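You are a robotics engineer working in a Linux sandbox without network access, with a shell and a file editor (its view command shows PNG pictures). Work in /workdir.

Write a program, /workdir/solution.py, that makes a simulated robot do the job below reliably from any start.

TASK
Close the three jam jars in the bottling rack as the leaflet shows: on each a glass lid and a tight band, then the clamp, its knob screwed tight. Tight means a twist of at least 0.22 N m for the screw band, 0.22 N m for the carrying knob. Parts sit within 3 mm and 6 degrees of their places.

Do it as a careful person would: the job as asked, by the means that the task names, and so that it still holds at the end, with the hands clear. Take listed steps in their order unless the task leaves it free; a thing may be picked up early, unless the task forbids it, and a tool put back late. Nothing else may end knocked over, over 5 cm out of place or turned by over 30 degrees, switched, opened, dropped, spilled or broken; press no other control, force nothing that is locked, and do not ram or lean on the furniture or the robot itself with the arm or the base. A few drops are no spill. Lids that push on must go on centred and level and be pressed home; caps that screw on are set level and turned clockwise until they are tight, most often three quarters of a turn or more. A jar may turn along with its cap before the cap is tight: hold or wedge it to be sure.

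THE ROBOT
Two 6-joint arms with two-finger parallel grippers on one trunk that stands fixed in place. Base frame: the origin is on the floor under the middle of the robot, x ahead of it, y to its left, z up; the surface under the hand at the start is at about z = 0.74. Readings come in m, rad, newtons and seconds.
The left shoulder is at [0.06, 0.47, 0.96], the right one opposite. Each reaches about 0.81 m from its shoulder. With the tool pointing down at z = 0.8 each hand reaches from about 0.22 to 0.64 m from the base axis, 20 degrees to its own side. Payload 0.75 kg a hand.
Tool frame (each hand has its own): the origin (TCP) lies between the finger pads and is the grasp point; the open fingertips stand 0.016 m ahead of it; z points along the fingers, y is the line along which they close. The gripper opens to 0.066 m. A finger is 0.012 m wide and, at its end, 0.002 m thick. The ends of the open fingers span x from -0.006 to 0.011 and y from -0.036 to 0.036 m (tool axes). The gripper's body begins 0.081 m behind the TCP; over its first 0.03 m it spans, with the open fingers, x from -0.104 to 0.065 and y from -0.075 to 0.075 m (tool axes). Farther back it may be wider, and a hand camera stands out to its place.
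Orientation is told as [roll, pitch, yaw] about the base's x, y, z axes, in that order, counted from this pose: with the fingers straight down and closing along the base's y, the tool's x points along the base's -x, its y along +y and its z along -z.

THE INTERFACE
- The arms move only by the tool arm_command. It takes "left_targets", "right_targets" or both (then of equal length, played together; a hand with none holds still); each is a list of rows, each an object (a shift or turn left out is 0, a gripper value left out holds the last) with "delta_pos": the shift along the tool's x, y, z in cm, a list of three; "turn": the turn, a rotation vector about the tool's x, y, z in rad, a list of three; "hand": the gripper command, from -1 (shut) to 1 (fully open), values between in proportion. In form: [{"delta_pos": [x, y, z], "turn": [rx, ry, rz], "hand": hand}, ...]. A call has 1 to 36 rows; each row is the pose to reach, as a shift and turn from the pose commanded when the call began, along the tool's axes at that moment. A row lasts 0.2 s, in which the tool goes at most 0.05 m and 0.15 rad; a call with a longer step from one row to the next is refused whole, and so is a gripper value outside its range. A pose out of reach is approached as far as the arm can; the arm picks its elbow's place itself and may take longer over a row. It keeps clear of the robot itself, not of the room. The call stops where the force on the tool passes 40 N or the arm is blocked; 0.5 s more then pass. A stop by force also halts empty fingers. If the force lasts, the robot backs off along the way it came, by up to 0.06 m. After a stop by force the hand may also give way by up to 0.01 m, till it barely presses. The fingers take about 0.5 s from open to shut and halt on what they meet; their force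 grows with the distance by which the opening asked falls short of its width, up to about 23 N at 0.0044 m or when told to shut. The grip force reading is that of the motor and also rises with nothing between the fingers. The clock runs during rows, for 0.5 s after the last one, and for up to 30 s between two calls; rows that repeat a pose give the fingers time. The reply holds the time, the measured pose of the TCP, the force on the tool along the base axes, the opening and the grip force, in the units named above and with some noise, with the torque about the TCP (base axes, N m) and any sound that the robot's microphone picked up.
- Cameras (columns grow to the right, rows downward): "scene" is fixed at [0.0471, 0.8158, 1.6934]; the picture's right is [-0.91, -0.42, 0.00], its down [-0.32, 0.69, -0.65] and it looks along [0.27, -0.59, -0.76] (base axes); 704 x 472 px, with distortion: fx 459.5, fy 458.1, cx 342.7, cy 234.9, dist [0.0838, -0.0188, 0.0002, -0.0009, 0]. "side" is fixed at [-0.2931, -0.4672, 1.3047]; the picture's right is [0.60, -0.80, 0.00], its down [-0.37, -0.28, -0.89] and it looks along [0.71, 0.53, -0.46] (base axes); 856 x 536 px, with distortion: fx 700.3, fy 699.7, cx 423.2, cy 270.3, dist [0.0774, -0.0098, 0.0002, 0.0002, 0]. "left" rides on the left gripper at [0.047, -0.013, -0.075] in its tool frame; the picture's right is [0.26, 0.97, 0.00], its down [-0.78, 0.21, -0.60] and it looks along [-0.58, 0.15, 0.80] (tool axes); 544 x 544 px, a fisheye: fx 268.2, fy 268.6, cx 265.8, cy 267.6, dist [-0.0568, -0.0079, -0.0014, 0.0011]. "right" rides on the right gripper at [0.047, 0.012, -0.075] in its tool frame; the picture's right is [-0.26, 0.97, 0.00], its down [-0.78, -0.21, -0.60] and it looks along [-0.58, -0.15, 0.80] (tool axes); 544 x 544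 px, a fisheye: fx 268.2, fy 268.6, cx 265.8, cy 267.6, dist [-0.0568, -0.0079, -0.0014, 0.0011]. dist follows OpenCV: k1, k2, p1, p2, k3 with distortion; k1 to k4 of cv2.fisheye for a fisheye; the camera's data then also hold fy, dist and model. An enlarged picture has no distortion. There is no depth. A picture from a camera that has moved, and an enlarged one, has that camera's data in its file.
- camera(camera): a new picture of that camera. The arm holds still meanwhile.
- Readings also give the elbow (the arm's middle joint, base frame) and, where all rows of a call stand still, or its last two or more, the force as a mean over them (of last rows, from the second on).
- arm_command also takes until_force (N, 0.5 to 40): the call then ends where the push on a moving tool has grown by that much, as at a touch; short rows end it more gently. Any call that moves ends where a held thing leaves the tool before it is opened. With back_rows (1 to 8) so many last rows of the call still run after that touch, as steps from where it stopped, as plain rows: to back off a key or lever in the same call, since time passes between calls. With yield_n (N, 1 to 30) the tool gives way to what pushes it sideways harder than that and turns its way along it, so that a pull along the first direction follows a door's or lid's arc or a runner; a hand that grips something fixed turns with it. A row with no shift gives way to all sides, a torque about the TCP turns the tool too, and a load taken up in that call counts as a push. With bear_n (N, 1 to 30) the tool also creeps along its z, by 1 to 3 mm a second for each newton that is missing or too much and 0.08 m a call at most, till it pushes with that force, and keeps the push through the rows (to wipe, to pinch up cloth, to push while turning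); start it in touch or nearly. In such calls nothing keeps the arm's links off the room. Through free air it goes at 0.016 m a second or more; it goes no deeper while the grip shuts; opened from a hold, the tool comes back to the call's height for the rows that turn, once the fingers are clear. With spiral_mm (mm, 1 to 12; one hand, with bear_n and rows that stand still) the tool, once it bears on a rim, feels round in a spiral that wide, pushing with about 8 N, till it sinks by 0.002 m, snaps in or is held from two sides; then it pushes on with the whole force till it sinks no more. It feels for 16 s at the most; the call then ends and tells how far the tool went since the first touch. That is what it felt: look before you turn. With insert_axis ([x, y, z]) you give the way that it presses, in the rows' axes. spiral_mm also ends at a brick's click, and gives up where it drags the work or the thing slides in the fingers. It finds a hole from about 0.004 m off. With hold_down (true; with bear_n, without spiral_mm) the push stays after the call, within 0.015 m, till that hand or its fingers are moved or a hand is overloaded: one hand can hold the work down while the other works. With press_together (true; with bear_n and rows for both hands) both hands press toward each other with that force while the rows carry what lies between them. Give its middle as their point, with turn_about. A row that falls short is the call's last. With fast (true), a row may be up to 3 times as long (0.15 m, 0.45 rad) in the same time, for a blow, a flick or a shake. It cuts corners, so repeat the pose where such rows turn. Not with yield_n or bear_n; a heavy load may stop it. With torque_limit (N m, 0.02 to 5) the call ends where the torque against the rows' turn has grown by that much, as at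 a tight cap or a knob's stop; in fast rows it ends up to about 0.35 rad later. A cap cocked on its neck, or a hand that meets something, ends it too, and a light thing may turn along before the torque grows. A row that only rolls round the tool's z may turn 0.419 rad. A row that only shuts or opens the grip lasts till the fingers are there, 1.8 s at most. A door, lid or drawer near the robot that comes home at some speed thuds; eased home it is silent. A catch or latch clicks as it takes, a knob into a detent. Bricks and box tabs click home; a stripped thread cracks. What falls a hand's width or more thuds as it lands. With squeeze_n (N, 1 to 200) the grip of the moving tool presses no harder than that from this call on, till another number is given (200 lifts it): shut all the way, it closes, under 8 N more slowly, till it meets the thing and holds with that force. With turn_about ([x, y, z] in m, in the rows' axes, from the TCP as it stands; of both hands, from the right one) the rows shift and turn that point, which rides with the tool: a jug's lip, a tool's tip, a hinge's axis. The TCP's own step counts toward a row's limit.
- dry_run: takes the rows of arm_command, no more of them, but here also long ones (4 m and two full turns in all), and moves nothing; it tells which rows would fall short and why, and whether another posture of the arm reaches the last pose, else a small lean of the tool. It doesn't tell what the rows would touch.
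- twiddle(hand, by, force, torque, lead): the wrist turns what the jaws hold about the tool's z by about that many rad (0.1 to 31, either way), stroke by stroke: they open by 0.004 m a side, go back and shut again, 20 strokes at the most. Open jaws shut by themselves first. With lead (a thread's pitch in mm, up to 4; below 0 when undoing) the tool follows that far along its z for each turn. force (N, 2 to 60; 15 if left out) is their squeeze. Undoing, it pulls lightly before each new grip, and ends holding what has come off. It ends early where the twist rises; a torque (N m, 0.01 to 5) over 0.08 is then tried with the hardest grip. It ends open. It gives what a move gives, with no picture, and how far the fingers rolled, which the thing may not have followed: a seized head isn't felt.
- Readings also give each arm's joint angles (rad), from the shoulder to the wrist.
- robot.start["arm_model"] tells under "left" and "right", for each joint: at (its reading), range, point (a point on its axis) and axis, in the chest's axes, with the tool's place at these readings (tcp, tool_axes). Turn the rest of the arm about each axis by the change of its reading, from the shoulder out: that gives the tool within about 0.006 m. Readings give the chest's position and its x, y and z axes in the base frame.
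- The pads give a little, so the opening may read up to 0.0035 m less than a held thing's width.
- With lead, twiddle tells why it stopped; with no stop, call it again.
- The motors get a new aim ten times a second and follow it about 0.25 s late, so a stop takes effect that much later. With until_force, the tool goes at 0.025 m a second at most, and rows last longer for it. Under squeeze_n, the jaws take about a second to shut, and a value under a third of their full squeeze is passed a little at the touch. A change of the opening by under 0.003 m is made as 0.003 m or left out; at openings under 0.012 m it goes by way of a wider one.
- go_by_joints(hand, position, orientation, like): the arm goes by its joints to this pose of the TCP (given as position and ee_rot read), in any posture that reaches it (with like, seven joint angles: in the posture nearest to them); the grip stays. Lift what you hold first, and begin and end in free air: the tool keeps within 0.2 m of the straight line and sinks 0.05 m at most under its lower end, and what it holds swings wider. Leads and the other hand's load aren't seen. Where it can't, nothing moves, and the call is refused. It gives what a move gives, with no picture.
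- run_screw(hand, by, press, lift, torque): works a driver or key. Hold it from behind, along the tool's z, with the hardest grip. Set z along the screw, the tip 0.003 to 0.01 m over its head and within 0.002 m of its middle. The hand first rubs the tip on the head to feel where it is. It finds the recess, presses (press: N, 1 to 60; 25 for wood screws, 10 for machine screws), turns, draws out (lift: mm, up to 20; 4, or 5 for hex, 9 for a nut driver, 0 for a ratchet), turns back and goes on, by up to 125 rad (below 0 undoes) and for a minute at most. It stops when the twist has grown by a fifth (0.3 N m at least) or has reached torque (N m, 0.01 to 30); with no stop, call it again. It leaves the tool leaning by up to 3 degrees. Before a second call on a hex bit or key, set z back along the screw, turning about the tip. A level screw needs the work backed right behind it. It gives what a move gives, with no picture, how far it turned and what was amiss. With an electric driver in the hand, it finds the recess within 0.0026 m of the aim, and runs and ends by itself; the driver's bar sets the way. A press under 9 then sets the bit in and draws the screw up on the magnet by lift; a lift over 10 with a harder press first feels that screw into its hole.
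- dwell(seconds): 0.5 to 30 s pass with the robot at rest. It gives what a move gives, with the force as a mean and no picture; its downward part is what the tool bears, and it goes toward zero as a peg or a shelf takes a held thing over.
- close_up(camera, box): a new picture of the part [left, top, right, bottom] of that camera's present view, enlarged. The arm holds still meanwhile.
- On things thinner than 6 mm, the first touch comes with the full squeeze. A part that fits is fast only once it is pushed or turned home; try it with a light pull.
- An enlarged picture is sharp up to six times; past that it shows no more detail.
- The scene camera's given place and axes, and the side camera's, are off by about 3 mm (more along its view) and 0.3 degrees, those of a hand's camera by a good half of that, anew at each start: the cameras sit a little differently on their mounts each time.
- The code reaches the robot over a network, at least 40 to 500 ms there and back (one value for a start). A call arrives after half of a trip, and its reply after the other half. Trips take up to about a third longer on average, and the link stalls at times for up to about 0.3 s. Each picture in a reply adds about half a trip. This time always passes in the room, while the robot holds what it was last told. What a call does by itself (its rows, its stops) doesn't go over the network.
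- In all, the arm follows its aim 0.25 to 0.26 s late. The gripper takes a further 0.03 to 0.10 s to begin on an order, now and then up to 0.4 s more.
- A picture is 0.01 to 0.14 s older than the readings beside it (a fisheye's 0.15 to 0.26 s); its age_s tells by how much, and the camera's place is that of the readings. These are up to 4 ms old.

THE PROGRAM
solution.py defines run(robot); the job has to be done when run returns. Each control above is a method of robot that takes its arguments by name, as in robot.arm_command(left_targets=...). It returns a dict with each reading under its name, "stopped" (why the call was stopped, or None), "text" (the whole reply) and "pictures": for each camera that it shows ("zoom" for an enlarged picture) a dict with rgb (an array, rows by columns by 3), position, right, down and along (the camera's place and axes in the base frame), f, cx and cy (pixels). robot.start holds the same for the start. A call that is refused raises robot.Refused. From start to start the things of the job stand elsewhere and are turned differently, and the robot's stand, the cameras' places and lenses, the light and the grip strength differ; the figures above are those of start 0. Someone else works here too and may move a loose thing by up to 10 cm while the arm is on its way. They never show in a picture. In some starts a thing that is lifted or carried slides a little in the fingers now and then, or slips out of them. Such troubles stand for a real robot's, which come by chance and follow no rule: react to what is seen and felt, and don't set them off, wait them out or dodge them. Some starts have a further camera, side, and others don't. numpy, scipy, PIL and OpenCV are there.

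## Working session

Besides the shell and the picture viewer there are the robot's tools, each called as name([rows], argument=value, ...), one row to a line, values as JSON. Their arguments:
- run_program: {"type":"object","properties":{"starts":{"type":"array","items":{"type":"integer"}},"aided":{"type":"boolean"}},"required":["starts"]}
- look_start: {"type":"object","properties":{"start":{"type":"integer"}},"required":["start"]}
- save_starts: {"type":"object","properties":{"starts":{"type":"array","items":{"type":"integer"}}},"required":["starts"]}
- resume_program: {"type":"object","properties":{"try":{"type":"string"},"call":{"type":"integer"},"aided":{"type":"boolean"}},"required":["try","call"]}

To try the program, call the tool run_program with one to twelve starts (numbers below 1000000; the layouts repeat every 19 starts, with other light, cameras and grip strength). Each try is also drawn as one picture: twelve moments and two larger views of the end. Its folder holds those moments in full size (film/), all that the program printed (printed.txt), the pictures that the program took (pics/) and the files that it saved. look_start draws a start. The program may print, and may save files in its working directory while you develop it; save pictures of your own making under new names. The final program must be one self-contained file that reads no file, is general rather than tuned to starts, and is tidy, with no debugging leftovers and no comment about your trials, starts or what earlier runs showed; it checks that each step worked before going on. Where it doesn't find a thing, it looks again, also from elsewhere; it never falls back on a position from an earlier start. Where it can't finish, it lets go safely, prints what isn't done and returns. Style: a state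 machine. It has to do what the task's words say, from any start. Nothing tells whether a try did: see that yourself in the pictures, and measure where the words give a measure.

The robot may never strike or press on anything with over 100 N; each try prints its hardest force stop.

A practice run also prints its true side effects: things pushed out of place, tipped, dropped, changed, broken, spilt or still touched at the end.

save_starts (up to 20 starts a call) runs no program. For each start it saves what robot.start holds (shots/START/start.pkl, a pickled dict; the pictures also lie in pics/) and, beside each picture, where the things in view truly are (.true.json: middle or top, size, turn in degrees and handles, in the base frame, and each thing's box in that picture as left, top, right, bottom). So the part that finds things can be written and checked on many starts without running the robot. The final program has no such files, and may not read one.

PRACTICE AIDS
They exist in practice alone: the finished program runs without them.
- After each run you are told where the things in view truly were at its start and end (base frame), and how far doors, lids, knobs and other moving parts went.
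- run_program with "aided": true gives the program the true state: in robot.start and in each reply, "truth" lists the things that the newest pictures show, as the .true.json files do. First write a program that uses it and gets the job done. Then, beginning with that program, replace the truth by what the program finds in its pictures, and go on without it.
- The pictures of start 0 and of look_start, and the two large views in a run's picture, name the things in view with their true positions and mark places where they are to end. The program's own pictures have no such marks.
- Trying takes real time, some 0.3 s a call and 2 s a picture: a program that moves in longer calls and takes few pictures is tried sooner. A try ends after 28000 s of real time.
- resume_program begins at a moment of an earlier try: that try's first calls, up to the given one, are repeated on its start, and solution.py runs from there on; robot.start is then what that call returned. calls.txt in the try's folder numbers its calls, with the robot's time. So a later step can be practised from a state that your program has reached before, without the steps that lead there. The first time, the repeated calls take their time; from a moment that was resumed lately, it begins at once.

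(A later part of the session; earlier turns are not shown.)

```bash
cd /workdir && cat src/a_geometry.py src/b_shapes.py
```

```text
import enum
import itertools

import cv2
import numpy as np
from scipy.spatial import ConvexHull
from scipy.spatial.transform import Rotation

MM = 0.001
DEG = np.pi / 180
UP = np.array([0.0, 0.0, 1.0])
TOOL_DOWN = np.diag([-1.0, 1.0, -1.0])
TABLE_Z = 0.74
FULL_OPENING = 0.066
FINGER_TIP = 0.016
TIPS = UP * FINGER_TIP


# ---------------------------------------------------------------- geometry

def rot(vector):
    return cv2.Rodrigues(np.asarray(vector, float))[0]


def rot_y(angle):
    return rot([0, angle, 0])


def rot_z(angle):
    return rot([0, 0, angle])


def rotvec(R):
    return Rotation.from_matrix(R).as_rotvec()


def unit(v):
    return v / np.maximum(np.linalg.norm(v, axis=-1, keepdims=True), 1e-12)


def wrap(angle, period=2 * np.pi):
    return (angle + period / 2) % period - period / 2


def heading(v):
    return np.arctan2(v[1], v[0])


def swing(a, b):
    """The shortest rotation that takes direction a to direction b."""
    axis = np.cross(a, b)
    return rot(unit(axis) * np.arctan2(np.linalg.norm(axis), np.dot(a, b)))


def pose(R=None, p=(0, 0, 0)):
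    T = np.eye(4)
    T[:3, 3] = p
    if R is not None:
        T[:3, :3] = R
    return T


def spun(angles):
    poses = np.tile(np.eye(4), (len(angles), 1, 1))
    poses[:, :3, :3] = Rotation.from_rotvec(np.outer(angles, UP)).as_matrix()
    return poses


def inv(T):
    return pose(T[:3, :3].T, -T[:3, :3].T @ T[:3, 3])


def apply(T, points):
    return np.asarray(points) @ T[:3, :3].T + T[:3, 3]


def shifted(T, shift):
    T = T.copy()
    T[..., :3, 3] += shift
    return T


def raised(T, height):
    return shifted(T, UP * height)


def turned(T, R, centre):
    return pose(R, centre - R @ centre) @ T


def tilt(T):
    return np.arccos(np.clip(T[2, 2], -1, 1))


def gap(A, B):
    """The shift and turn, in the outer axes, that lead from pose A to pose B."""
    return np.r_[B[:3, 3] - A[:3, 3], rotvec(B[:3, :3] @ A[:3, :3].T)]


def nudged(T, twist):
    return pose(rot(twist[3:]) @ T[:3, :3], T[:3, 3] + twist[:3])


def carried(twists, offset):
    """The same motions (columns), told about a point that lies an offset away."""
    return np.vstack([twists[:3] + np.cross(twists[3:].T, offset).T, twists[3:]])


def line(A, B, step, turn_step):
    """Evenly spaced poses from A (left out) to B."""
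    twist = gap(A, B)
    n = int(np.ceil(max(np.linalg.norm(twist[:3]) / step, np.linalg.norm(twist[3:]) / turn_step, 1)))
    return [nudged(A, twist * (i + 1) / n) for i in range(n)]


def polygon(radius, z, corners, centre=(0, 0)):
    a = np.arange(corners) * 2 * np.pi / corners
    return np.c_[centre[0] + radius * np.cos(a), centre[1] + radius * np.sin(a), np.full(corners, z)]


class Solid:
    """A convex piece of matter, given by its corners in millimetres."""

    def __init__(self, *corners):
        self.corners = np.vstack(corners) * MM
        planes = np.unique(ConvexHull(self.corners).equations.round(6), axis=0)
        self.normals, self.offsets = planes[:, :3], planes[:, 3]

    def surface(self, spacing):
        """Points all over it, about so far apart."""
        points = []
        for triangle in self.corners[ConvexHull(self.corners).simplices]:
            n = int(2 * np.ptp(triangle, axis=0).max() / spacing) + 1
            points.append([(i, j, n - i - j) for i in range(n + 1) for j in range(n + 1 - i)] @ triangle / n)
        points = np.vstack([self.corners, *points])
        return points[np.unique(np.rint(points / spacing), axis=0, return_index=True)[1]]

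    def hides(self, points, eye, margin):
        """Which points cannot be seen from the eye, the solid being grown by the margin."""
        at_eye = self.normals @ eye + self.offsets - margin
        slope = (points - eye) @ self.normals.T
        t = -at_eye / np.where(np.abs(slope) < 1e-9, 1e-9, slope)
        enter = np.where(slope <= -1e-9, t, 0).max(axis=1)
        leave = np.where(slope > -1e-9, t, 1).min(axis=1)
        return np.maximum(enter, 0) < np.minimum(leave, 1)


def prism(radius, z0, z1, corners=16, centre=(0, 0)):
    return Solid(polygon(radius, z0, corners, centre), polygon(radius, z1, corners, centre))


def box(xs, ys, zs):
    return np.array(list(itertools.product(xs, ys, zs)), float)


# ---------------------------------------------------------------- what the things look like
# Sizes are in millimetres, each thing's origin is the middle of its foot. An edge is a row of:
# point (3), tangent (3), a direction to its coloured side (3), and the colour expected there.

ANY, BLUE, RED, GOLD, DARK, MINT = range(6)
SPINS = np.arange(48) * 7.5 * DEG
SOCKET_CIRCLE = 62
SOCKETS = polygon(SOCKET_CIRCLE, 0, 3)[:, :2]
BOARD_HALF = np.array([310, 150])
BOARD_THICKNESS = 12


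def edge_rows(points, tangents, inward, colour):
    rows = np.empty((len(points), 10))
    rows[:, :3], rows[:, 3:6], rows[:, 6:9], rows[:, 9] = points * MM, unit(tangents), unit(inward), colour
    return rows


def curve(points, colour):
    tangents = np.roll(points, -1, 0) - np.roll(points, 1, 0)
    return edge_rows(points, tangents, points.mean(axis=0) - points, colour)


def stack_edges(rings, eye, colour, spacing, creases=(), ridges=False):
    """The silhouette of a convex stack of polygons, and the visible part of the rings named in creases."""
    rings = np.array(rings)
    after = np.roll(rings, -1, 1)
    middle = rings.mean(axis=(0, 1))
    normals = np.cross(after[:-1] - rings[:-1], rings[1:] - rings[:-1])
    walls = ((eye - rings[:-1]) * normals).sum(axis=2) > 0
    n = rings.shape[1]
    facing = np.vstack([np.full(n, eye[2] < rings[0, 0, 2]), walls, np.full(n, eye[2] > rings[-1, 0, 2])])
    before = np.roll(walls, 1, 1)
    creased = np.isin(np.arange(len(rings)), creases)[:, None]
    groups = [(rings, after, facing[:-1] ^ facing[1:], colour), (rings, after, facing[:-1] & facing[1:] & creased, ANY),
              (rings[:-1], rings[1:], walls ^ before, colour), (rings[:-1], rings[1:], walls & before & ridges, ANY)]
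    rows = []
    for starts, ends, chosen, kind in groups:
        a, b = starts[chosen], ends[chosen]
        counts = np.maximum(1, np.round(np.linalg.norm(b - a, axis=1) / spacing)).astype(int)
        which = np.repeat(np.arange(len(a)), counts)
        share = (np.arange(len(which)) - (np.cumsum(counts) - counts)[which] + 0.5) / counts[which]
        points = a[which] + (b - a)[which] * share[:, None]
        rows.append(edge_rows(points, (b - a)[which], middle - points, kind))
    return np.vstack(rows)


def lathe(profile, corners=48, centre=(0, 0)):
    return [polygon(radius, z, corners, centre) for radius, z in profile]


class Grip:
    """A way to hold a shape: a point of the fingers, depth behind their tips, meets its axis at a height."""

    def __init__(self, height, width, depth=0, leans=range(-18, 55, 6), every=1, first=0, cost=0):
        self.height, self.width, self.depth = height * MM, width * MM, depth * MM
        self.leans, self.cost = np.array(leans) * DEG, cost
        self.allowed = np.arange(len(SPINS)) % every == first
        self.opening = min(self.width + 13 * MM, FULL_OPENING)

    def tools(self, lean, spins):
        """Tool poses in the shape's frame, leaning toward each of the headings in spins."""
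        R = rot_y(lean) @ np.diag([1.0, -1, -1])
        point = [4 * MM * np.clip(lean / 0.4, -0.5, 1) * (self.depth == 0), 0, FINGER_TIP - self.depth]
        return spun(spins) @ pose(R, UP * self.height - R @ point)


class Shape:
    """solids: the matter; opaque: what hides its own edges; period: its turn of symmetry.

    contrasts: how it stands out from above at the height level, as (colour, a ring that has more of it,
    a ring that has less, the usual difference); topples: whether it may lie on its side;
    enough: the least share of its edges that must be met; entry: how far over its place it first engages.
    """
    opaque = ()
    period = None
    topples = False

    @property
    def turns(self):
        """The SPINS, by index, after which it is the same as before."""
        return range(0, len(SPINS), round(self.period / SPINS[1]) if self.period else 1)

    def visible_edges(self, eye):
        rows = np.vstack(self.edges(eye / MM))
        for solid in self.opaque:
            rows = rows[~solid.hides(rows[:, :3], eye, -0.4 * MM)]
        return rows


class Board(Shape):
    name, height, enough = 'board', BOARD_THICKNESS * MM, 0.33
    solids = [Solid(box([-310, 310], [-150, 150], [0, BOARD_THICKNESS]))]

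    def edges(self, eye):
        corners = np.array([[1, 1], [-1, 1], [-1, -1], [1, -1]])
        rings = [np.c_[corners * (BOARD_HALF - inset), np.full(4, z)] for inset, z in ((0.5, 0.5), (0.5, 11.5))]
        return [stack_edges(rings, eye, BLUE, 8)]


class Rack(Shape):
    name, height, period = 'rack', 124 * MM, 120 * DEG
    level, contrasts, enough = 10 * MM, [(BLUE, (0, 95), (105, 125), 2.0)], 0.27
    solids = opaque = ([prism(99, 0, 9, 32), prism(8, 10, 95), prism(4, 95, 124, 8)]
                       + [prism(34.4, 10, 32, 6, centre) for centre in SOCKETS])

    def edges(self, eye):
        rows = [stack_edges(lathe([(99, 0.3), (100, 2), (100, 8), (98, 10)], 120), eye, BLUE, 6),
                stack_edges(lathe([(8, 45), (8, 95)], 16), eye, ANY, 4),
                stack_edges(lathe([(3.9, 99), (3.9, 123), (3, 124)], 12), eye, ANY, 3)]
        rows[1:] = [part[part[:, 2] > low * MM] for part, low in zip(rows[1:], (45.5, 99.5))]
        return rows + [stack_edges(lathe([(34.4, 10), (34.4, 32)], 6, centre), eye, ANY, 5, creases=[1], ridges=True)
                       for centre in SOCKETS]


class Jar(Shape):
    name, height, period = 'jar', 74 * MM, 60 * DEG
    level, contrasts, topples = 34 * MM, [(RED, (0, 22), (45, 55), 0.7)], True
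    enough, entry = 0.24, 22 * MM
    grips = [Grip(63, 43)] + [Grip(height, width, depth, range(-150, 151, 6), 8, first, cost)
                              for height, depth, cost in ((34, 12, 1), (23, 6, 1.6), (14, 3, 2.6)) for width, first in ((58, 4), (50, 0))]
    solids = [Solid(*lathe([(28.9, 0), (28.9, 54), (24, 60)], 6)), prism(21.5, 58, 74)]
    jam = [lathe([(26, 4), (26, 53), (19.7, 59.5)], 6), lathe([(17, 59.5), (17, 66.5)], 36)]
    opaque = [Solid(*rings) for rings in jam]

    def edges(self, eye):
        body = stack_edges(self.jam[0], eye, RED, 3)
        glass = stack_edges(lathe([(28.9, 0), (28.9, 54)], 6), eye, ANY, 4)
        neck = stack_edges(lathe([(21.5, 60), (21.5, 73.7)], 40), eye, ANY, 3, creases=[1])
        rows = [body[body[:, 2] < 59 * MM], glass[glass[:, 2] < 53.9 * MM], neck[neck[:, 2] > 60.1 * MM]]
        return rows + [curve(self.jam[1][1], RED)]


class Lid(Shape):
    name, height = 'lid', 14 * MM
    level, contrasts = 9 * MM, [(MINT, (0, 10), (15, 23), 0.25)]
    enough, entry, grips = 0.2, 7 * MM, [Grip(7, 43, leans=range(-24, 73, 6))]
    solids = [prism(16.5, 0, 6), prism(21.5, 6, 14)]

    def edges(self, eye):
        gasket = stack_edges(lathe([(21.5, 6), (21.5, 8.7)]), eye, RED, 3, creases=[1])
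        glass = stack_edges(lathe([(21.4, 8.7), (21.4, 13), (20.4, 14)]), eye, ANY, 3)
        hole = curve(polygon(16.5, 8.7, 36), RED)
        hole[:, 6:9] *= -1
        return [gasket, glass[glass[:, 2] > 8.8 * MM], hole]


class Band(Shape):
    name, height = 'band', 20 * MM
    level, contrasts = 18 * MM, [(GOLD, (17, 25), (33, 39), 0.6), (DARK, (0, 12), (33, 39), 0.4)]
    enough, entry, grips, pitch = 0.35, 13 * MM, [Grip(7, 52)], 3.4 * MM
    solids = [prism(26, 0, 20)]

    def edges(self, eye):
        wall = stack_edges(lathe([(26, 0), (26, 17), (25.2, 20)], 60), eye, GOLD, 2.5)
        return [wall, curve(polygon(16, 20, 40), ANY)]


class Clamp(Shape):
    name, height, period = 'clamp', 16 * MM, 120 * DEG
    level, contrasts = 16 * MM, [(DARK, (0, 4), (7, 11), 0.7)]
    enough, entry, grips = 0.28, 29 * MM, [Grip(7.5, 26)]
    blade = np.array([[10, -7.5], [66, -9.5], [70.5, -7], [72.5, 0], [70.5, 7], [66, 9.5], [10, 7.5]])
    blades = [[np.c_[corners, np.full(7, z)] @ rot_z(k * 120 * DEG).T for z in (0, 4)]
              for k, corners in enumerate([blade] * 3)]
    solids = opaque = [prism(13, 0, 16)] + [Solid(*rings) for rings in blades]

    def edges(self, eye):
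        arms = np.vstack([stack_edges(rings, eye, ANY, 3.5) for rings in self.blades])
        hub = stack_edges(lathe([(13, 4), (13, 16)], 36), eye, ANY, 2, creases=[1])
        return [arms[np.hypot(arms[:, 0], arms[:, 1]) > 15 * MM], hub[hub[:, 2] > 4.1 * MM],
                curve(polygon(4.6, 16, 16), ANY)]


class Knob(Shape):
    name, height, period = 'knob', 34 * MM, 45 * DEG
    level, contrasts, topples = 26 * MM, [(DARK, (0, 15), (26, 32), 0.8)], True
    enough, entry, grips, pitch = 0.45, 6 * MM, [Grip(21, 36)], 1.25 * MM
    solids = [prism(11, 0, 19), prism(18, 19, 34)]
    opaque = [prism(11, 0, 19), prism(17, 19, 31)]
    lobes = 17.3 + 0.7 * np.cos(8 * np.arange(48) * 2 * np.pi / 48)

    def edges(self, eye):
        head = stack_edges(lathe([(self.lobes, 19), (self.lobes, 31), (self.lobes - 2.6, 34)]), eye, DARK, 2.5)
        head = head[~self.opaque[0].hides(2 * head[:, :3] - eye * MM, eye * MM, MM)]
        shank = stack_edges(lathe([(11, 0), (11, 19)], 28), eye, DARK, 2.5)
        return [head, shank[shank[:, 2] < 18.9 * MM]]


BOARD, RACK, JAR, LID, BAND, CLAMP, KNOB = Board(), Rack(), Jar(), Lid(), Band(), Clamp(), Knob()

FINGER = Solid(box([-6, 8], [0, 2.5], [16]), box([-27, 22], [4, 26], [-32]), box([-32, 31], [5, 31], [-48]),
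               box([-32, 31], [6, 32], [-58]), box([-22, 22], [8, 32], [-80]))
HAND_BODY = [Solid(box([-28, 24], [-78, 78], [-110, -73])), Solid(box([-104, 0], [-25, 25], [-150, -81]))]
CAMERA_AND_WRIST = [Solid(box([38, 66], [-26, 26], [-97, -70])), Solid(box([-35, 35], [-35, 35], [-240, -110]))]


def hand_solids(opening):
    """The gripper's pieces as (pose in the tool frame, solid)."""
    fingers = [(pose(np.diag([1.0, side, 1.0]), [0, side * opening / 2, 0]), FINGER) for side in (1, -1)]
    return fingers + [(np.eye(4), solid) for solid in HAND_BODY]


class Thing:
    """A shape at a pose."""

    def __init__(self, shape, T):
        self.shape, self.T = shape, T

    @property
    def middle(self):
        return apply(self.T, [0, 0, self.shape.height / 2])

    def pieces(self):
        return [(self.T, solid) for solid in self.shape.solids]

    def moved(self, motion):
        return Thing(self.shape, motion @ self.T)

    def levelled(self, most):
        """The thing set upright, unless it is tilted by more than so much."""
        return self if tilt(self.T) > most else Thing(self.shape, turned(self.T, swing(self.T[:3, 2], UP), self.middle))

    def over(self, tool):
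        """How far its top stands over the fingertips of a tool."""
        return max(apply(T, solid.corners)[:, 2].max() for T, solid in self.pieces()) - apply(tool, TIPS)[2]
```

```bash
cd /workdir && cat src/c_vision.py src/d_kinematics.py
```

```text
# ---------------------------------------------------------------- pictures, and fitting shapes to them

def colour_cues(rgb):
    """How blue, red, golden, dark and mint colours are, whatever the light."""
    r, g, b = np.moveaxis(np.log(rgb + 12.0), -1, 0)
    return np.stack([0 * r, b - r, 1.5 * r - 2.4 * g + 0.9 * b, (r + g) / 2 - b, -(r + g + b) / 3, 1.4 * g - r], axis=-1)


class View:
    """A picture with its lens, its camera's pose T, and the solids that ride in front of that camera."""

    def __init__(self, picture):
        self.rgb = cv2.GaussianBlur(picture['rgb'].astype(np.float32), (0, 0), 0.6)
        u, _, vt = np.linalg.svd(np.array([picture['right'], picture['down'], picture['along']]).T)
        self.T = pose(u @ vt, picture['position'])
        self.focal = np.array([picture['f'], picture.get('fy', picture['f'])])
        self.centre = np.array([picture['cx'], picture['cy']])
        self.dist = picture.get('dist', np.zeros(5))
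        self.fisheye = picture.get('model') == 'fisheye'
        self.riders = []

    def project(self, points):
        X = (np.asarray(points) - self.T[:3, 3]) @ self.T[:3, :3]
        k = self.dist
        if self.fisheye:
            r = np.maximum(np.hypot(X[..., 0], X[..., 1]), 1e-9)
            angle = np.minimum(np.arctan2(r, X[..., 2]), 1.6)
            a2 = angle * angle
            flat = X[..., :2] * (angle * (1 + a2 * (k[0] + a2 * (k[1] + a2 * (k[2] + a2 * k[3])))) / r)[..., None]
        else:
            flat = np.clip(X[..., :2] / np.maximum(X[..., 2:], 1e-3), -1.4, 1.4)
            x, y = flat[..., 0], flat[..., 1]
            r2 = x * x + y * y
            skew = np.stack([2 * k[2] * x * y + k[3] * (r2 + 2 * x * x), 2 * k[3] * x * y + k[2] * (r2 + 2 * y * y)], -1)
            flat = flat * (1 + r2 * (k[0] + r2 * (k[1] + r2 * k[4])))[..., None] + skew
        return flat * self.focal + self.centre

    def shows(self, pixels, border=5):
        height, width = self.rgb.shape[:2]
        inside = ((pixels > border) & (pixels < [width - 1 - border, height - 1 - border])).all(axis=-1)
        if self.fisheye:
            inside &= np.linalg.norm(pixels - self.centre, axis=-1) < 1.02 * self.focal[0] - border
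        return inside

    def sees(self, points, things=(), margin=1.0 * MM):
        """Which points lie in the picture and behind neither the hand nor one of the things."""
        seen = self.shows(self.project(points))
        pieces = [(self.T @ T, solid) for T, solid in self.riders] + [p for thing in things for p in thing.pieces()]
        for T, solid in pieces:
            back = inv(T)
            seen[seen] = ~solid.hides(apply(back, points[seen]), apply(back, self.T[:3, 3]), margin)
        return seen

    def sample(self, pixels, image=None):
        pixels = pixels.astype(np.float32)
        image = self.rgb if image is None else image
        return cv2.remap(image, pixels[..., 0], pixels[..., 1], cv2.INTER_LINEAR, borderMode=cv2.BORDER_REPLICATE)


class Trace:
    """The edges that some things should show in a view, and the steps in colour found across each."""
    STEP = 0.5

    def __init__(self, view, things, others, reach):
        self.view = view
        rows = []
        for thing in things:
            edges = thing.shape.visible_edges(apply(inv(thing.T), view.T[:3, 3]))
            edges[:, :9] = (edges[:, :9].reshape(-1, 3) @ thing.T[:3, :3].T).reshape(-1, 9)
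            edges[:, :3] += thing.T[:3, 3]
            cover = [other for other in (*things, *others) if other is not thing and other.shape is not BOARD]
            rows.append(edges[view.sees(edges[:, :3], cover)])
        rows = np.vstack(rows)
        self.points = rows[:, :3]
        self.pixels = view.project(self.points)
        along = unit(view.project(self.points + rows[:, 3:6] * 1e-4) - self.pixels)
        normal = along[:, ::-1] * [1, -1]
        inward = view.project(self.points + rows[:, 6:9] * 1e-4) - self.pixels
        self.normal = normal * np.where((normal * inward).sum(axis=1) < 0, -1, 1)[:, None]
        self.offsets = np.arange(-np.ceil(reach), np.ceil(reach) + 0.1, self.STEP)
        self.strength = self.places = np.zeros((len(rows), len(self.offsets)))
        if len(rows):
            self.measure(along, rows[:, 9].astype(int))

    def measure(self, along, colours):
        steps = np.arange(-5, len(self.offsets) + 5) * self.STEP + self.offsets[0]
        spots = self.pixels[:, None] + self.normal[:, None] * steps[:, None]
        lanes = [self.view.sample(spots + along[:, None] * side) for side in (-1, 0, 1)]
        profile = sum(lanes) / 3
        level = profile.mean(axis=2, keepdims=True)
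        shade = (level + 12) / (level.mean(axis=1, keepdims=True) + 12)
        toned = (profile + 12) / np.where(colours[:, None, None] == BLUE, np.sqrt(shade), 1)
        slope = np.linalg.norm(toned[:, 5:-3] - toned[:, 3:-5], axis=2)
        sideways = np.linalg.norm(lanes[2] - lanes[0], axis=2)[:, 5:-5] / 2
        before, here, after = slope[:, :-2], slope[:, 1:-1], slope[:, 2:]
        peak = (here > before) & (here >= after)
        bend = np.maximum(2 * here - before - after, 1e-6)
        self.places = self.offsets + self.STEP * np.where(peak, (after - before) / (2 * bend), 0)
        floor = 2.0 + 0.035 * profile[:, 5:-5].mean(axis=2)
        cue = np.take_along_axis(colour_cues(profile), colours[:, None, None], axis=2)[..., 0]
        fitting = np.where(colours[:, None] == ANY, 0.7, np.clip((cue[:, 8:-2] - cue[:, 2:-8]) / 0.08, 0.1, 1))
        self.strength = peak * fitting * here ** 2 / (here ** 2 + floor ** 2 + (2 * sideways) ** 2)
        self.strength *= np.sqrt(here / (cv2.dilate(here, np.ones((1, 13))) + 1e-6))

    def lever(self, centre, basis):
        """Pixels that each edge moves along its normal per unit of each twist (about centre) in the basis."""
        moves = basis[:, None, :3] + np.cross(basis[:, None, 3:], self.points - centre)
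        return (((self.view.project(self.points + moves * 0.01) - self.pixels) * self.normal).sum(axis=2) * 100).T

    def match(self, expected, width):
        """Where each edge is found near its expected offset, and how surely."""
        odds = self.strength ** 2 * np.exp(-0.5 * ((self.places - expected[:, None]) / width) ** 2)
        total = odds.sum(axis=1)
        return (odds * self.places).sum(axis=1) / np.maximum(total, 1e-9), total / (total + 0.15)

    def support(self, width=0.9):
        return (self.strength * np.exp(-0.5 * (self.places / width) ** 2)).max(axis=1)


def freedom(shift, turn, R=np.eye(3)):
    """Twists, one standard deviation each, along and about the axes R; those of size 0 are left out."""
    sizes = np.r_[np.broadcast_to(shift, 3), np.broadcast_to(turn, 3)]
    return (np.kron(np.eye(2), R.T) * sizes[:, None])[sizes > 0]


def motion(twist, centre):
    return shifted(turned(np.eye(4), rot(twist[3:]), centre), twist[:3])


class Fit:
    """Moves things as one, within the freedom given, till their edges lie on those in the views.

    move: the motion found; quality: the share of the edges that is met; count: the edges in sight;
    information: how well each twist of the basis is known.
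    """
    EDGE_NOISE = 1.5

    def __init__(self, views, things, basis, centre, others=(), widths=(3.0, 1.8, 1.0), start=None):
        self.x = np.zeros(len(basis)) if start is None else start
        self.information = np.eye(len(basis))
        for width in (*widths, None):
            twist = self.x @ basis
            self.move = motion(twist, centre)
            moved = [thing.moved(self.move) for thing in things]
            self.traces = [Trace(view, moved, others, 2.5 * (width or 1) + 1) for view in views]
            if width:
                self.settle([trace.lever(centre + twist[:3], basis) for trace in self.traces], width)
        support = np.concatenate([trace.support() for trace in self.traces])
        self.count = len(support)
        self.quality = support.sum() / (self.count + 5)
        self.merit = self.quality - 0.004 * self.x @ self.x

    def settle(self, levers, width):
        step = np.zeros(len(self.x))
        for narrow in (1, 1, 0.8, 0.7):
            self.information, pull = np.eye(len(step)), -self.x
            for trace, lever in zip(self.traces, levers):
                found, weight = trace.match(lever @ step, width * narrow)
                weighted = lever.T * weight / (self.EDGE_NOISE * max(width, 1)) ** 2
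                self.information, pull = self.information + weighted @ lever, pull + weighted @ found
            step = np.linalg.solve(self.information, pull)
        self.x = self.x + step


def search(views, things, basis, centre, others=(), tries=4):
    """The best of several fits, begun at the most promising of many poses spread over the freedom."""
    spreads = [np.linalg.norm(Trace(view, things, others, 1).lever(centre, basis), axis=1) for view in views]
    spread = np.percentile(np.concatenate(spreads + [[1.0]]), 80)
    blur = max(1.0, spread / 4)
    samples = np.random.default_rng(0).normal(size=(2500, len(basis)))
    samples[0] = 0
    score, count = np.zeros(len(samples)), 5
    for view in views:
        trace = Trace(view, things, others, min(3 * spread + 2, 70))
        if len(trace.points):
            bell = np.exp(-0.5 * ((trace.offsets[:, None] - trace.offsets) / blur) ** 2)
            table = np.cbrt(trace.strength ** 3 @ bell ** 3)
            index = np.rint((trace.lever(centre, basis) @ samples.T - trace.offsets[0]) / trace.STEP).astype(int)
            score += np.take_along_axis(np.minimum(table, 1), np.clip(index, 0, len(bell) - 1), axis=1).sum(axis=0)
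            count += len(table)
    score = score / count - 0.004 * (samples ** 2).sum(axis=1)
    widths = tuple(w for w in (9.0, 5.0, 3.0) if w < 2.2 * blur) + (1.8, 1.0)
    fits = []
    for _ in range(tries):
        best = samples[np.argmax(score)]
        score[np.linalg.norm(samples - best, axis=1) < 1] = -np.inf
        fits.append(Fit(views, things, basis, centre, others, widths, best))
    return max(fits, key=lambda fit: fit.merit)


# ---------------------------------------------------------------- the arm's kinematics

class Chain:
    """Waist, shoulder, elbow, forearm roll, wrist pitch and wrist roll of one arm."""

    def __init__(self, start, side):
        model = start['arm_model'][side]
        points = np.array(model['point'])
        self.shoulder = points[1] @ np.array(start['chest axes']) + start['chest position']
        upper = points[3] - points[1]
        self.upper, self.fore = np.linalg.norm(upper), np.linalg.norm(points[5] - points[3])
        self.hand = np.linalg.norm(model['tcp'] - points[5])
        self.crook = np.arctan2(upper @ np.cross(model['axis'][1], UP), upper[2]) - model['at'][1]
        self.limits = np.delete(model['range'], 2, axis=0)
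        self.senses = np.where([1, 0, 0, 1, 0, 1], np.sign(model['axis'][0][2]), 1)

    def frames(self, q):
        """The tool's pose, and each joint's axis and a point on it."""
        waist = rot_z(q[0])
        elbow = self.shoulder + waist @ rot_y(q[1] + self.crook)[:, 2] * self.upper
        forearm = waist @ rot_y(q[1] + q[2]) @ rot_z(q[3])
        wrist = elbow + forearm[:, 2] * self.fore
        R = forearm @ rot_y(q[4]) @ rot_z(q[5])
        axes = np.array([UP, waist[:, 1], waist[:, 1], forearm[:, 2], forearm[:, 1], R[:, 2]])
        points = np.array([self.shoulder, self.shoulder, elbow, wrist, wrist, wrist])
        return pose(R, wrist + R[:, 2] * self.hand), axes, points

    def pose(self, q):
        return self.frames(q)[0]

    def jacobian(self, q):
        T, axes, points = self.frames(q)
        return np.vstack([np.cross(axes, T[:3, 3] - points).T, axes.T])

    def wrist(self, T):
        return T[..., :3, 3] - T[..., :3, 2] * self.hand - self.shoulder

    def joints(self, T):
        """The joint angles for one pose or many; out of reach, those of the stretched arm."""
        x, y, z = np.moveaxis(self.wrist(T), -1, 0)
        cosine = (x * x + y * y + z * z - self.upper ** 2 - self.fore ** 2) / (2 * self.upper * self.fore)
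        waist, bend = np.arctan2(y, x), np.arccos(np.clip(cosine, -1, 1))
        rise = np.arctan2(np.hypot(x, y), z) - np.arctan2(self.fore * np.sin(bend), self.upper + self.fore * np.cos(bend))
        forearm = Rotation.from_euler('ZY', np.stack([waist, rise + bend], axis=-1)).as_matrix()
        W = np.swapaxes(forearm, -1, -2) @ T[..., :3, :3]
        return np.stack([waist, rise - self.crook, bend + self.crook, np.arctan2(W[..., 1, 2], W[..., 0, 2]),
                         np.arccos(np.clip(W[..., 2, 2], -1, 1)), np.arctan2(W[..., 2, 1], -W[..., 2, 0])], axis=-1)

    def slack(self, q):
        """About how far, in rad, joint angles are from their limits, the stretched arm and the straight wrist."""
        room = np.minimum(q - self.limits[:, 0], self.limits[:, 1] - q) * [1, 2, 1, 1, 1, 0.4]
        return np.min([(room - [0.2, 0.06, 0.2, 0.85, 0.1, 0.1]).min(axis=-1),
                       q[..., 2] - self.crook - 0.28, q[..., 4] - 0.2], axis=0)

    def within_reach(self, T):
        """The pose, leant about the fingertips where the arm would otherwise have to stretch."""
        for _ in range(30):
            wrist = self.wrist(T)
            if np.linalg.norm(wrist) < 0.993 * (self.upper + self.fore):
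                break
            T = turned(T, rot(unit(np.cross(T[:3, 2], wrist)) * 0.008), apply(T, TIPS))
        return T
```

```bash
cd /workdir && cat src/e_arm.py src/f_calibration.py src/g_hand.py
```

```text
# ---------------------------------------------------------------- driving an arm

class Arm:
    """One arm's motors. Poses here are as the motors read them.

    Friction makes each joint rest behind its command, by a lag that depends on the way it last went;
    the lags are learnt while moving and added to the commands.
    """
    USUAL_LAGS = np.array([[2, 48, 17, 2, 3, 2], [-2, 1, -1, -2, -4, -2]]) * 0.001

    def __init__(self, robot, side):
        self.robot, self.side = robot, side
        self.chain = Chain(robot.start, side)
        self.lags = self.USUAL_LAGS.copy()
        self.in_doubt = True
        self.read(robot.start)
        self.command = self.reading

    def read(self, reply):
        value = {key.removeprefix(self.side + '_'): entry for key, entry in reply.items()}
        self.reading = pose(Rotation.from_euler('xyz', value['ee_rot']).as_matrix() @ TOOL_DOWN, value['position'])
        self.q = self.chain.joints(self.reading)
        self.opening = value['gripper_width']
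        self.force, self.moment = np.array(value['contact_force']), np.array(value['moment'])
        self.stopped = reply.get('stopped')
        if self.stopped:
            self.command = self.reading
        self.hindered = any(words in reply.get('text', '') for words in ('out of reach', 'leant on'))
        self.stopped = self.stopped or self.hindered
        self.in_doubt |= bool(self.stopped) or np.linalg.norm(self.force) > 37.5

    def jump(self, T):
        """Goes to a pose by the joints, after which the commanded pose is known exactly."""
        angles = Rotation.from_matrix(T[:3, :3] @ TOOL_DOWN).as_euler('xyz')
        reply = self.robot.go_by_joints(hand=self.side, position=T[:3, 3].tolist(), orientation=angles.tolist(),
                                        like=np.insert(self.chain.joints(T) * self.chain.senses, 2, 0).tolist())
        self.command, self.in_doubt = T, False
        self.read(reply)
        self.robot.note('cmd', h=self.side, T=self.command)  # dev

    def send(self, commands, opening=None, **options):
        grip = {} if opening is None else {'hand': float(np.clip(2 * opening / FULL_OPENING - 1, -1, 1))}
        for first in range(0, len(commands), 36):
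            batch = commands[first:first + 36]
            steps = [inv(self.command) @ T for T in batch]
            rows = [{'delta_pos': (S[:3, 3] * 100).tolist(), 'turn': rotvec(S[:3, :3]).tolist(), **grip} for S in steps]
            reply = self.robot.arm_command(**{self.side + '_targets': rows}, **options)
            self.command = batch[-1]
            self.read(reply)
            self.robot.note('cmd', h=self.side, T=self.command)  # dev
            if self.stopped:
                break

    def follow(self, path, learn=0, jump=False, **options):
        """Moves through a list of joint angles; returns whether it got to the end without a stop."""
        if self.in_doubt:
            self.jump(self.chain.pose(self.q - self.lags.mean(axis=0)))
            note('   resync', '#%d' % self.robot.n)  # dev
        q, commands = self.q, [self.command]
        lag = q - self.chain.joints(self.command)
        way = np.zeros(6)
        for index, goal in enumerate(path):
            pull = np.clip(np.abs(goal - q) / 0.002, 0, 1)
            way += (np.sign(goal - q) - way) * pull
            lag += (np.where(goal > q, self.lags[1], self.lags[0]) - lag) * pull
            for stage in [goal] if index else [q, goal]:
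                commands += line(commands[-1], self.chain.pose(stage - lag), 48 * MM, 0.145)
            q = goal
        if jump:
            self.jump(commands[-1])
        else:
            self.send(commands[1:], **options)
        if not self.stopped:
            self.lags[(way > 0).astype(int), range(6)] += learn * np.abs(way) * np.clip(self.q - q, -0.02, 0.02)
            self.lags = self.USUAL_LAGS + np.clip(self.lags - self.USUAL_LAGS, -0.03, 0.03)
        return not self.stopped

    def trim(self, T, point, tolerances):
        """Corrects the pose about a point of the tool, sparing the sticky shoulder where it can."""
        lags = self.lags.copy()
        for _ in range(5):
            error = gap(self.reading @ pose(p=point), T @ pose(p=point)) / tolerances
            if np.linalg.norm(error) < 1 or self.hindered:
                return
            J = carried(self.chain.jacobian(self.q), self.reading[:3, :3] @ point) / tolerances[:, None]
            for used in ([1, 0, 1, 1, 1, 1], [1] * 6):
                step = np.linalg.lstsq(J * used, error, rcond=1e-4)[0]
                if np.linalg.norm(J @ step - error) < 0.7:
                    break
            self.follow([self.q + step], learn=0.3, jump=True)
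        if np.linalg.norm(error) > 2:
            self.lags = lags


# ---------------------------------------------------------------- where the hands truly are

class Calibration:
    """A Kalman filter over the errors of both arms and over the places of board and rack.

    Every hand picture that shows the board or the rack corrects it. The state is in standard deviations.
    """
    ARM = {'left': slice(0, 30), 'right': slice(30, 60)}
    PLACE = {BOARD: slice(60, 63), RACK: slice(63, 66)}
    PLACE_FREEDOM = freedom([5 * MM, 5 * MM, 0], [0, 0, 0.7 * DEG])
    JOINT_ERROR, BASE_ERROR = 0.04, 5 * MM
    MOUNT_FREEDOM = freedom(2 * MM, 0.005)

    def __init__(self):
        self.marks = {}
        self.x, self.P = np.zeros(66), np.eye(66)
        self.last = {}

    def effects(self, chain, q, load):
        """The tool's twist per unit of: joint offsets, base offsets, sag, and what only holds nearby."""
        T, axes, points = chain.frames(q)
        J = chain.jacobian(q)
        weights = [(8, points[1:3].mean(axis=0)), (7.5, points[2:4].mean(axis=0)),
                   (7, apply(T, [-0.015, 0, -0.11])), (load, T[:3, 3])]
        torques = [sum(w * np.cross(UP, at - points[j]) @ axes[j] for w, at in weights[np.clip(j - 1, 0, 2):])
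                   for j in range(6)]
        base = np.eye(6)
        base[:3, 3:] = np.cross(np.eye(3), T[:3, 3] - chain.shoulder).T
        return np.hstack([J * self.JOINT_ERROR, base @ freedom(self.BASE_ERROR, 0.01), J * torques * [0, 0.005, 0.01, 0.03, 0.03, 0.1],
                          freedom(0.5 * MM, 0.002)])

    def tool(self, arm, reading, load=0):
        """The true pose of the tool that reads so."""
        return nudged(reading, self.effects(arm.chain, arm.chain.joints(reading), load) @ self.x[self.ARM[arm.side]][:24])

    def reading(self, arm, tool, load=0):
        """The reading at which the tool truly has this pose."""
        reading = tool
        for _ in range(4):
            reading = nudged(reading, gap(self.tool(arm, reading, load), tool))
        return reading

    def rough_joints(self, arm, tools):
        """About the joint readings for many poses at once."""
        x = self.x[self.ARM[arm.side]]
        return arm.chain.joints(shifted(tools, -x[6:9] * self.BASE_ERROR)) - x[:6] * self.JOINT_ERROR

    def mount(self, side, nominal):
        return nudged(nominal, self.x[self.ARM[side]][24:] @ self.MOUNT_FREEDOM)

    def loosen(self, share):
        """Allows for the rack having been pushed, and the board a little with it."""
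        self.P[60:, 60:] += np.diag(share * np.array([0.3, 0.3, 0.2, 1, 1, 3])) ** 2

    def forget_nearby(self, arm):
        way = np.linalg.norm(arm.q - self.last.get(arm.side, arm.q))
        self.last[arm.side] = arm.q
        keep = np.ones(len(self.x))
        keep[self.ARM[arm.side]][18:24] = 0.9 * np.exp(-way / 0.5)
        self.x, self.P = self.x * keep, self.P * np.outer(keep, keep) + np.diag(1 - keep ** 2)

    def register(self, hand, view, mounted, others):
        """Learns from a hand picture and gives it its true pose; returns the landmarks that were met."""
        self.forget_nearby(hand.arm)
        met = []
        for shape in (RACK, BOARD):
            rack = self.marks[RACK]
            groups = {RACK: [rack] + [thing.moved(rack.T) for thing in mounted], BOARD: [self.marks[BOARD]]}
            cover = others + groups[RACK] * (shape is BOARD)
            tool, view.T, centre = hand.tool, hand.eye, self.marks[shape].T[:3, 3]
            G = np.zeros((6, len(self.x)))
            G[:, self.PLACE[shape]] = self.PLACE_FREEDOM.T
            G[:, self.ARM[hand.side]] = -np.hstack([
                carried(self.effects(hand.chain, hand.arm.q, hand.load), centre - tool[:3, 3]),
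                carried(np.kron(np.eye(2), tool[:3, :3]) @ self.MOUNT_FREEDOM, centre - view.T[:3, 3])])
            root = np.linalg.cholesky(G @ self.P @ G.T + freedom(0.3 * MM, 0.002) ** 2)
            fit = search([view], groups[shape], root.T, centre, cover, tries=2)
            view.debug = getattr(view, 'debug', '') + ' %s n%d q%.2f x%.0f' % (shape.name, fit.count, fit.quality, fit.x @ fit.x)  # dev
            if fit.count > 25 and fit.quality > shape.enough:
                self.update(np.linalg.solve(root, G), fit)
                met.append(shape)
        view.T = hand.eye
        return met

    def update(self, sensitivity, fit):
        gain = self.P @ sensitivity.T
        self.x += gain @ fit.x
        self.P -= gain @ (np.eye(6) - np.linalg.inv(fit.information)) @ gain.T
        for shape, place in self.PLACE.items():
            self.marks[shape].T = nudged(self.marks[shape].T, self.x[place] @ self.PLACE_FREEDOM)
            self.x[place] = 0


# ---------------------------------------------------------------- a hand, in true coordinates

class Setback(Exception):
    """A step did not work out."""


class Hand:
    """An arm with its gripper and camera. held is the thing in the fingers, with its pose in the tool frame."""
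    STRIDES = np.array([0.06, 0.06, 0.08, 0.1, 0.1, 0.12])

    def __init__(self, robot, side, calibration):
        self.robot, self.side, self.calibration = robot, side, calibration
        self.arm = Arm(robot, side)
        self.chain = self.arm.chain
        self.first_view = View(robot.start['pictures'][side])
        self.nominal_mount = inv(self.arm.reading) @ self.first_view.T
        self.held, self.parked = None, False

    @property
    def load(self):
        return 2.0 if self.held and self.held.shape is JAR else 0.0

    @property
    def tool(self):
        return self.calibration.tool(self.arm, self.arm.reading, self.load)

    @property
    def eye(self):
        return self.tool @ self.calibration.mount(self.side, self.nominal_mount)

    def reading_for(self, T):
        return self.chain.within_reach(self.calibration.reading(self.arm, T, self.load))

    def slack(self, tools):
        return self.chain.slack(self.calibration.rough_joints(self.arm, tools))

    def riders(self):
        back = inv(self.eye) @ self.tool
        return [(back @ T, solid) for T, solid in hand_solids(self.arm.opening)]

    def look(self, mounted, others):
        view = View(self.robot.camera(camera=self.side)['pictures'][self.side])
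        self.arm.reading = view.T @ inv(self.nominal_mount)
        self.arm.q = self.chain.joints(self.arm.reading)
        view.riders = self.riders()
        before = self.tool  # dev
        view.met = self.calibration.register(self, view, mounted, others + ([self.held.moved(self.tool)] if self.held else []))
        note(' look #%d' % self.robot.n, gap(before, self.tool), view.debug)  # dev
        self.robot.note('view', T=view.T, tool=self.tool, side=self.side, w=self.arm.opening, tag=self.robot.n, held=self.held and (self.held.shape.name, self.held.T))  # dev
        return view

    def joint_line(self, start, goal, step):
        return [self.chain.joints(self.chain.within_reach(T)) for T in line(start, goal, step, 0.12)]

    def persist(self, plan, **options):
        """Follows the path that plan gives, anew after a stop that only the joints' friction has caused."""
        for _ in range(4):
            if self.arm.follow(plan(), **options):
                return
            if self.arm.hindered or self.arm.force[2] > 25:
                break
        raise Setback(f'the {self.side} arm is held up')

    def move(self, T, step=5 * MM, learn=0):
        """Goes straight to a pose."""
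        self.persist(lambda: self.joint_line(self.arm.reading, self.reading_for(T), step), learn=learn)

    def settle(self, T, point, sideways, vertical):
        """Brings a point of the tool to where it is at the pose, within so many millimetres."""
        self.arm.trim(self.reading_for(T), point, np.r_[sideways, sideways, vertical, [25 * sideways] * 3] * MM)
        note('  settle', apply(self.tool, point) - apply(T, point), '#%d' % self.robot.n)  # dev

    def grip(self, opening):
        """Shuts or opens the fingers; when they let go under strain, the motors take a new aim of their own."""
        strain = np.abs(self.arm.q - self.chain.joints(self.arm.command))[3:].max()
        self.arm.send([self.arm.command], opening)
        self.arm.in_doubt |= opening > 0 and strain > 0.02

    def aloft(self, T, floor):
        """The pose raised till fingers, camera and load are above a height."""
        corners = [solid.corners for solid in CAMERA_AND_WRIST] + [box([0], [-0.04, 0.04], [FINGER_TIP])]
        corners += [apply(self.held.T, solid.corners) for solid in self.held.shape.solids] if self.held else []
        return raised(T, max(floor - apply(T, np.vstack(corners))[:, 2].min(), 0))

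    def way_to(self, T, floor):
        """Joint angles that lead up over a height, across, and down to a pose."""
        start, end = (self.reading_for(self.aloft(at, floor)) for at in (self.tool, T))
        a, b = self.chain.joints(start), self.chain.joints(end)
        path = self.joint_line(self.arm.reading, start, 25 * MM)
        for q in np.linspace(a, b, int(np.max(np.abs(b - a) / self.STRIDES)) + 2)[1:]:
            tool = self.calibration.tool(self.arm, self.chain.pose(q), self.load)
            path.append(self.chain.joints(self.reading_for(self.aloft(tool, floor))))
        path += self.joint_line(end, self.reading_for(T), 20 * MM)
        return path + path[-1:]

    def travel(self, T, floor, opening=None):
        self.parked = False
        self.persist(lambda: self.way_to(T, floor), opening=opening)

    def park(self, floor):
        if not self.parked:
            self.move(self.aloft(self.tool, floor + 0.05), 30 * MM)
            place = self.chain.shoulder * [1, 1.1, 1] + [0.22, 0, 0.04]
            self.arm.jump(pose(rot_z(heading(place - self.chain.shoulder)) @ TOOL_DOWN, place))
            self.parked = True
```

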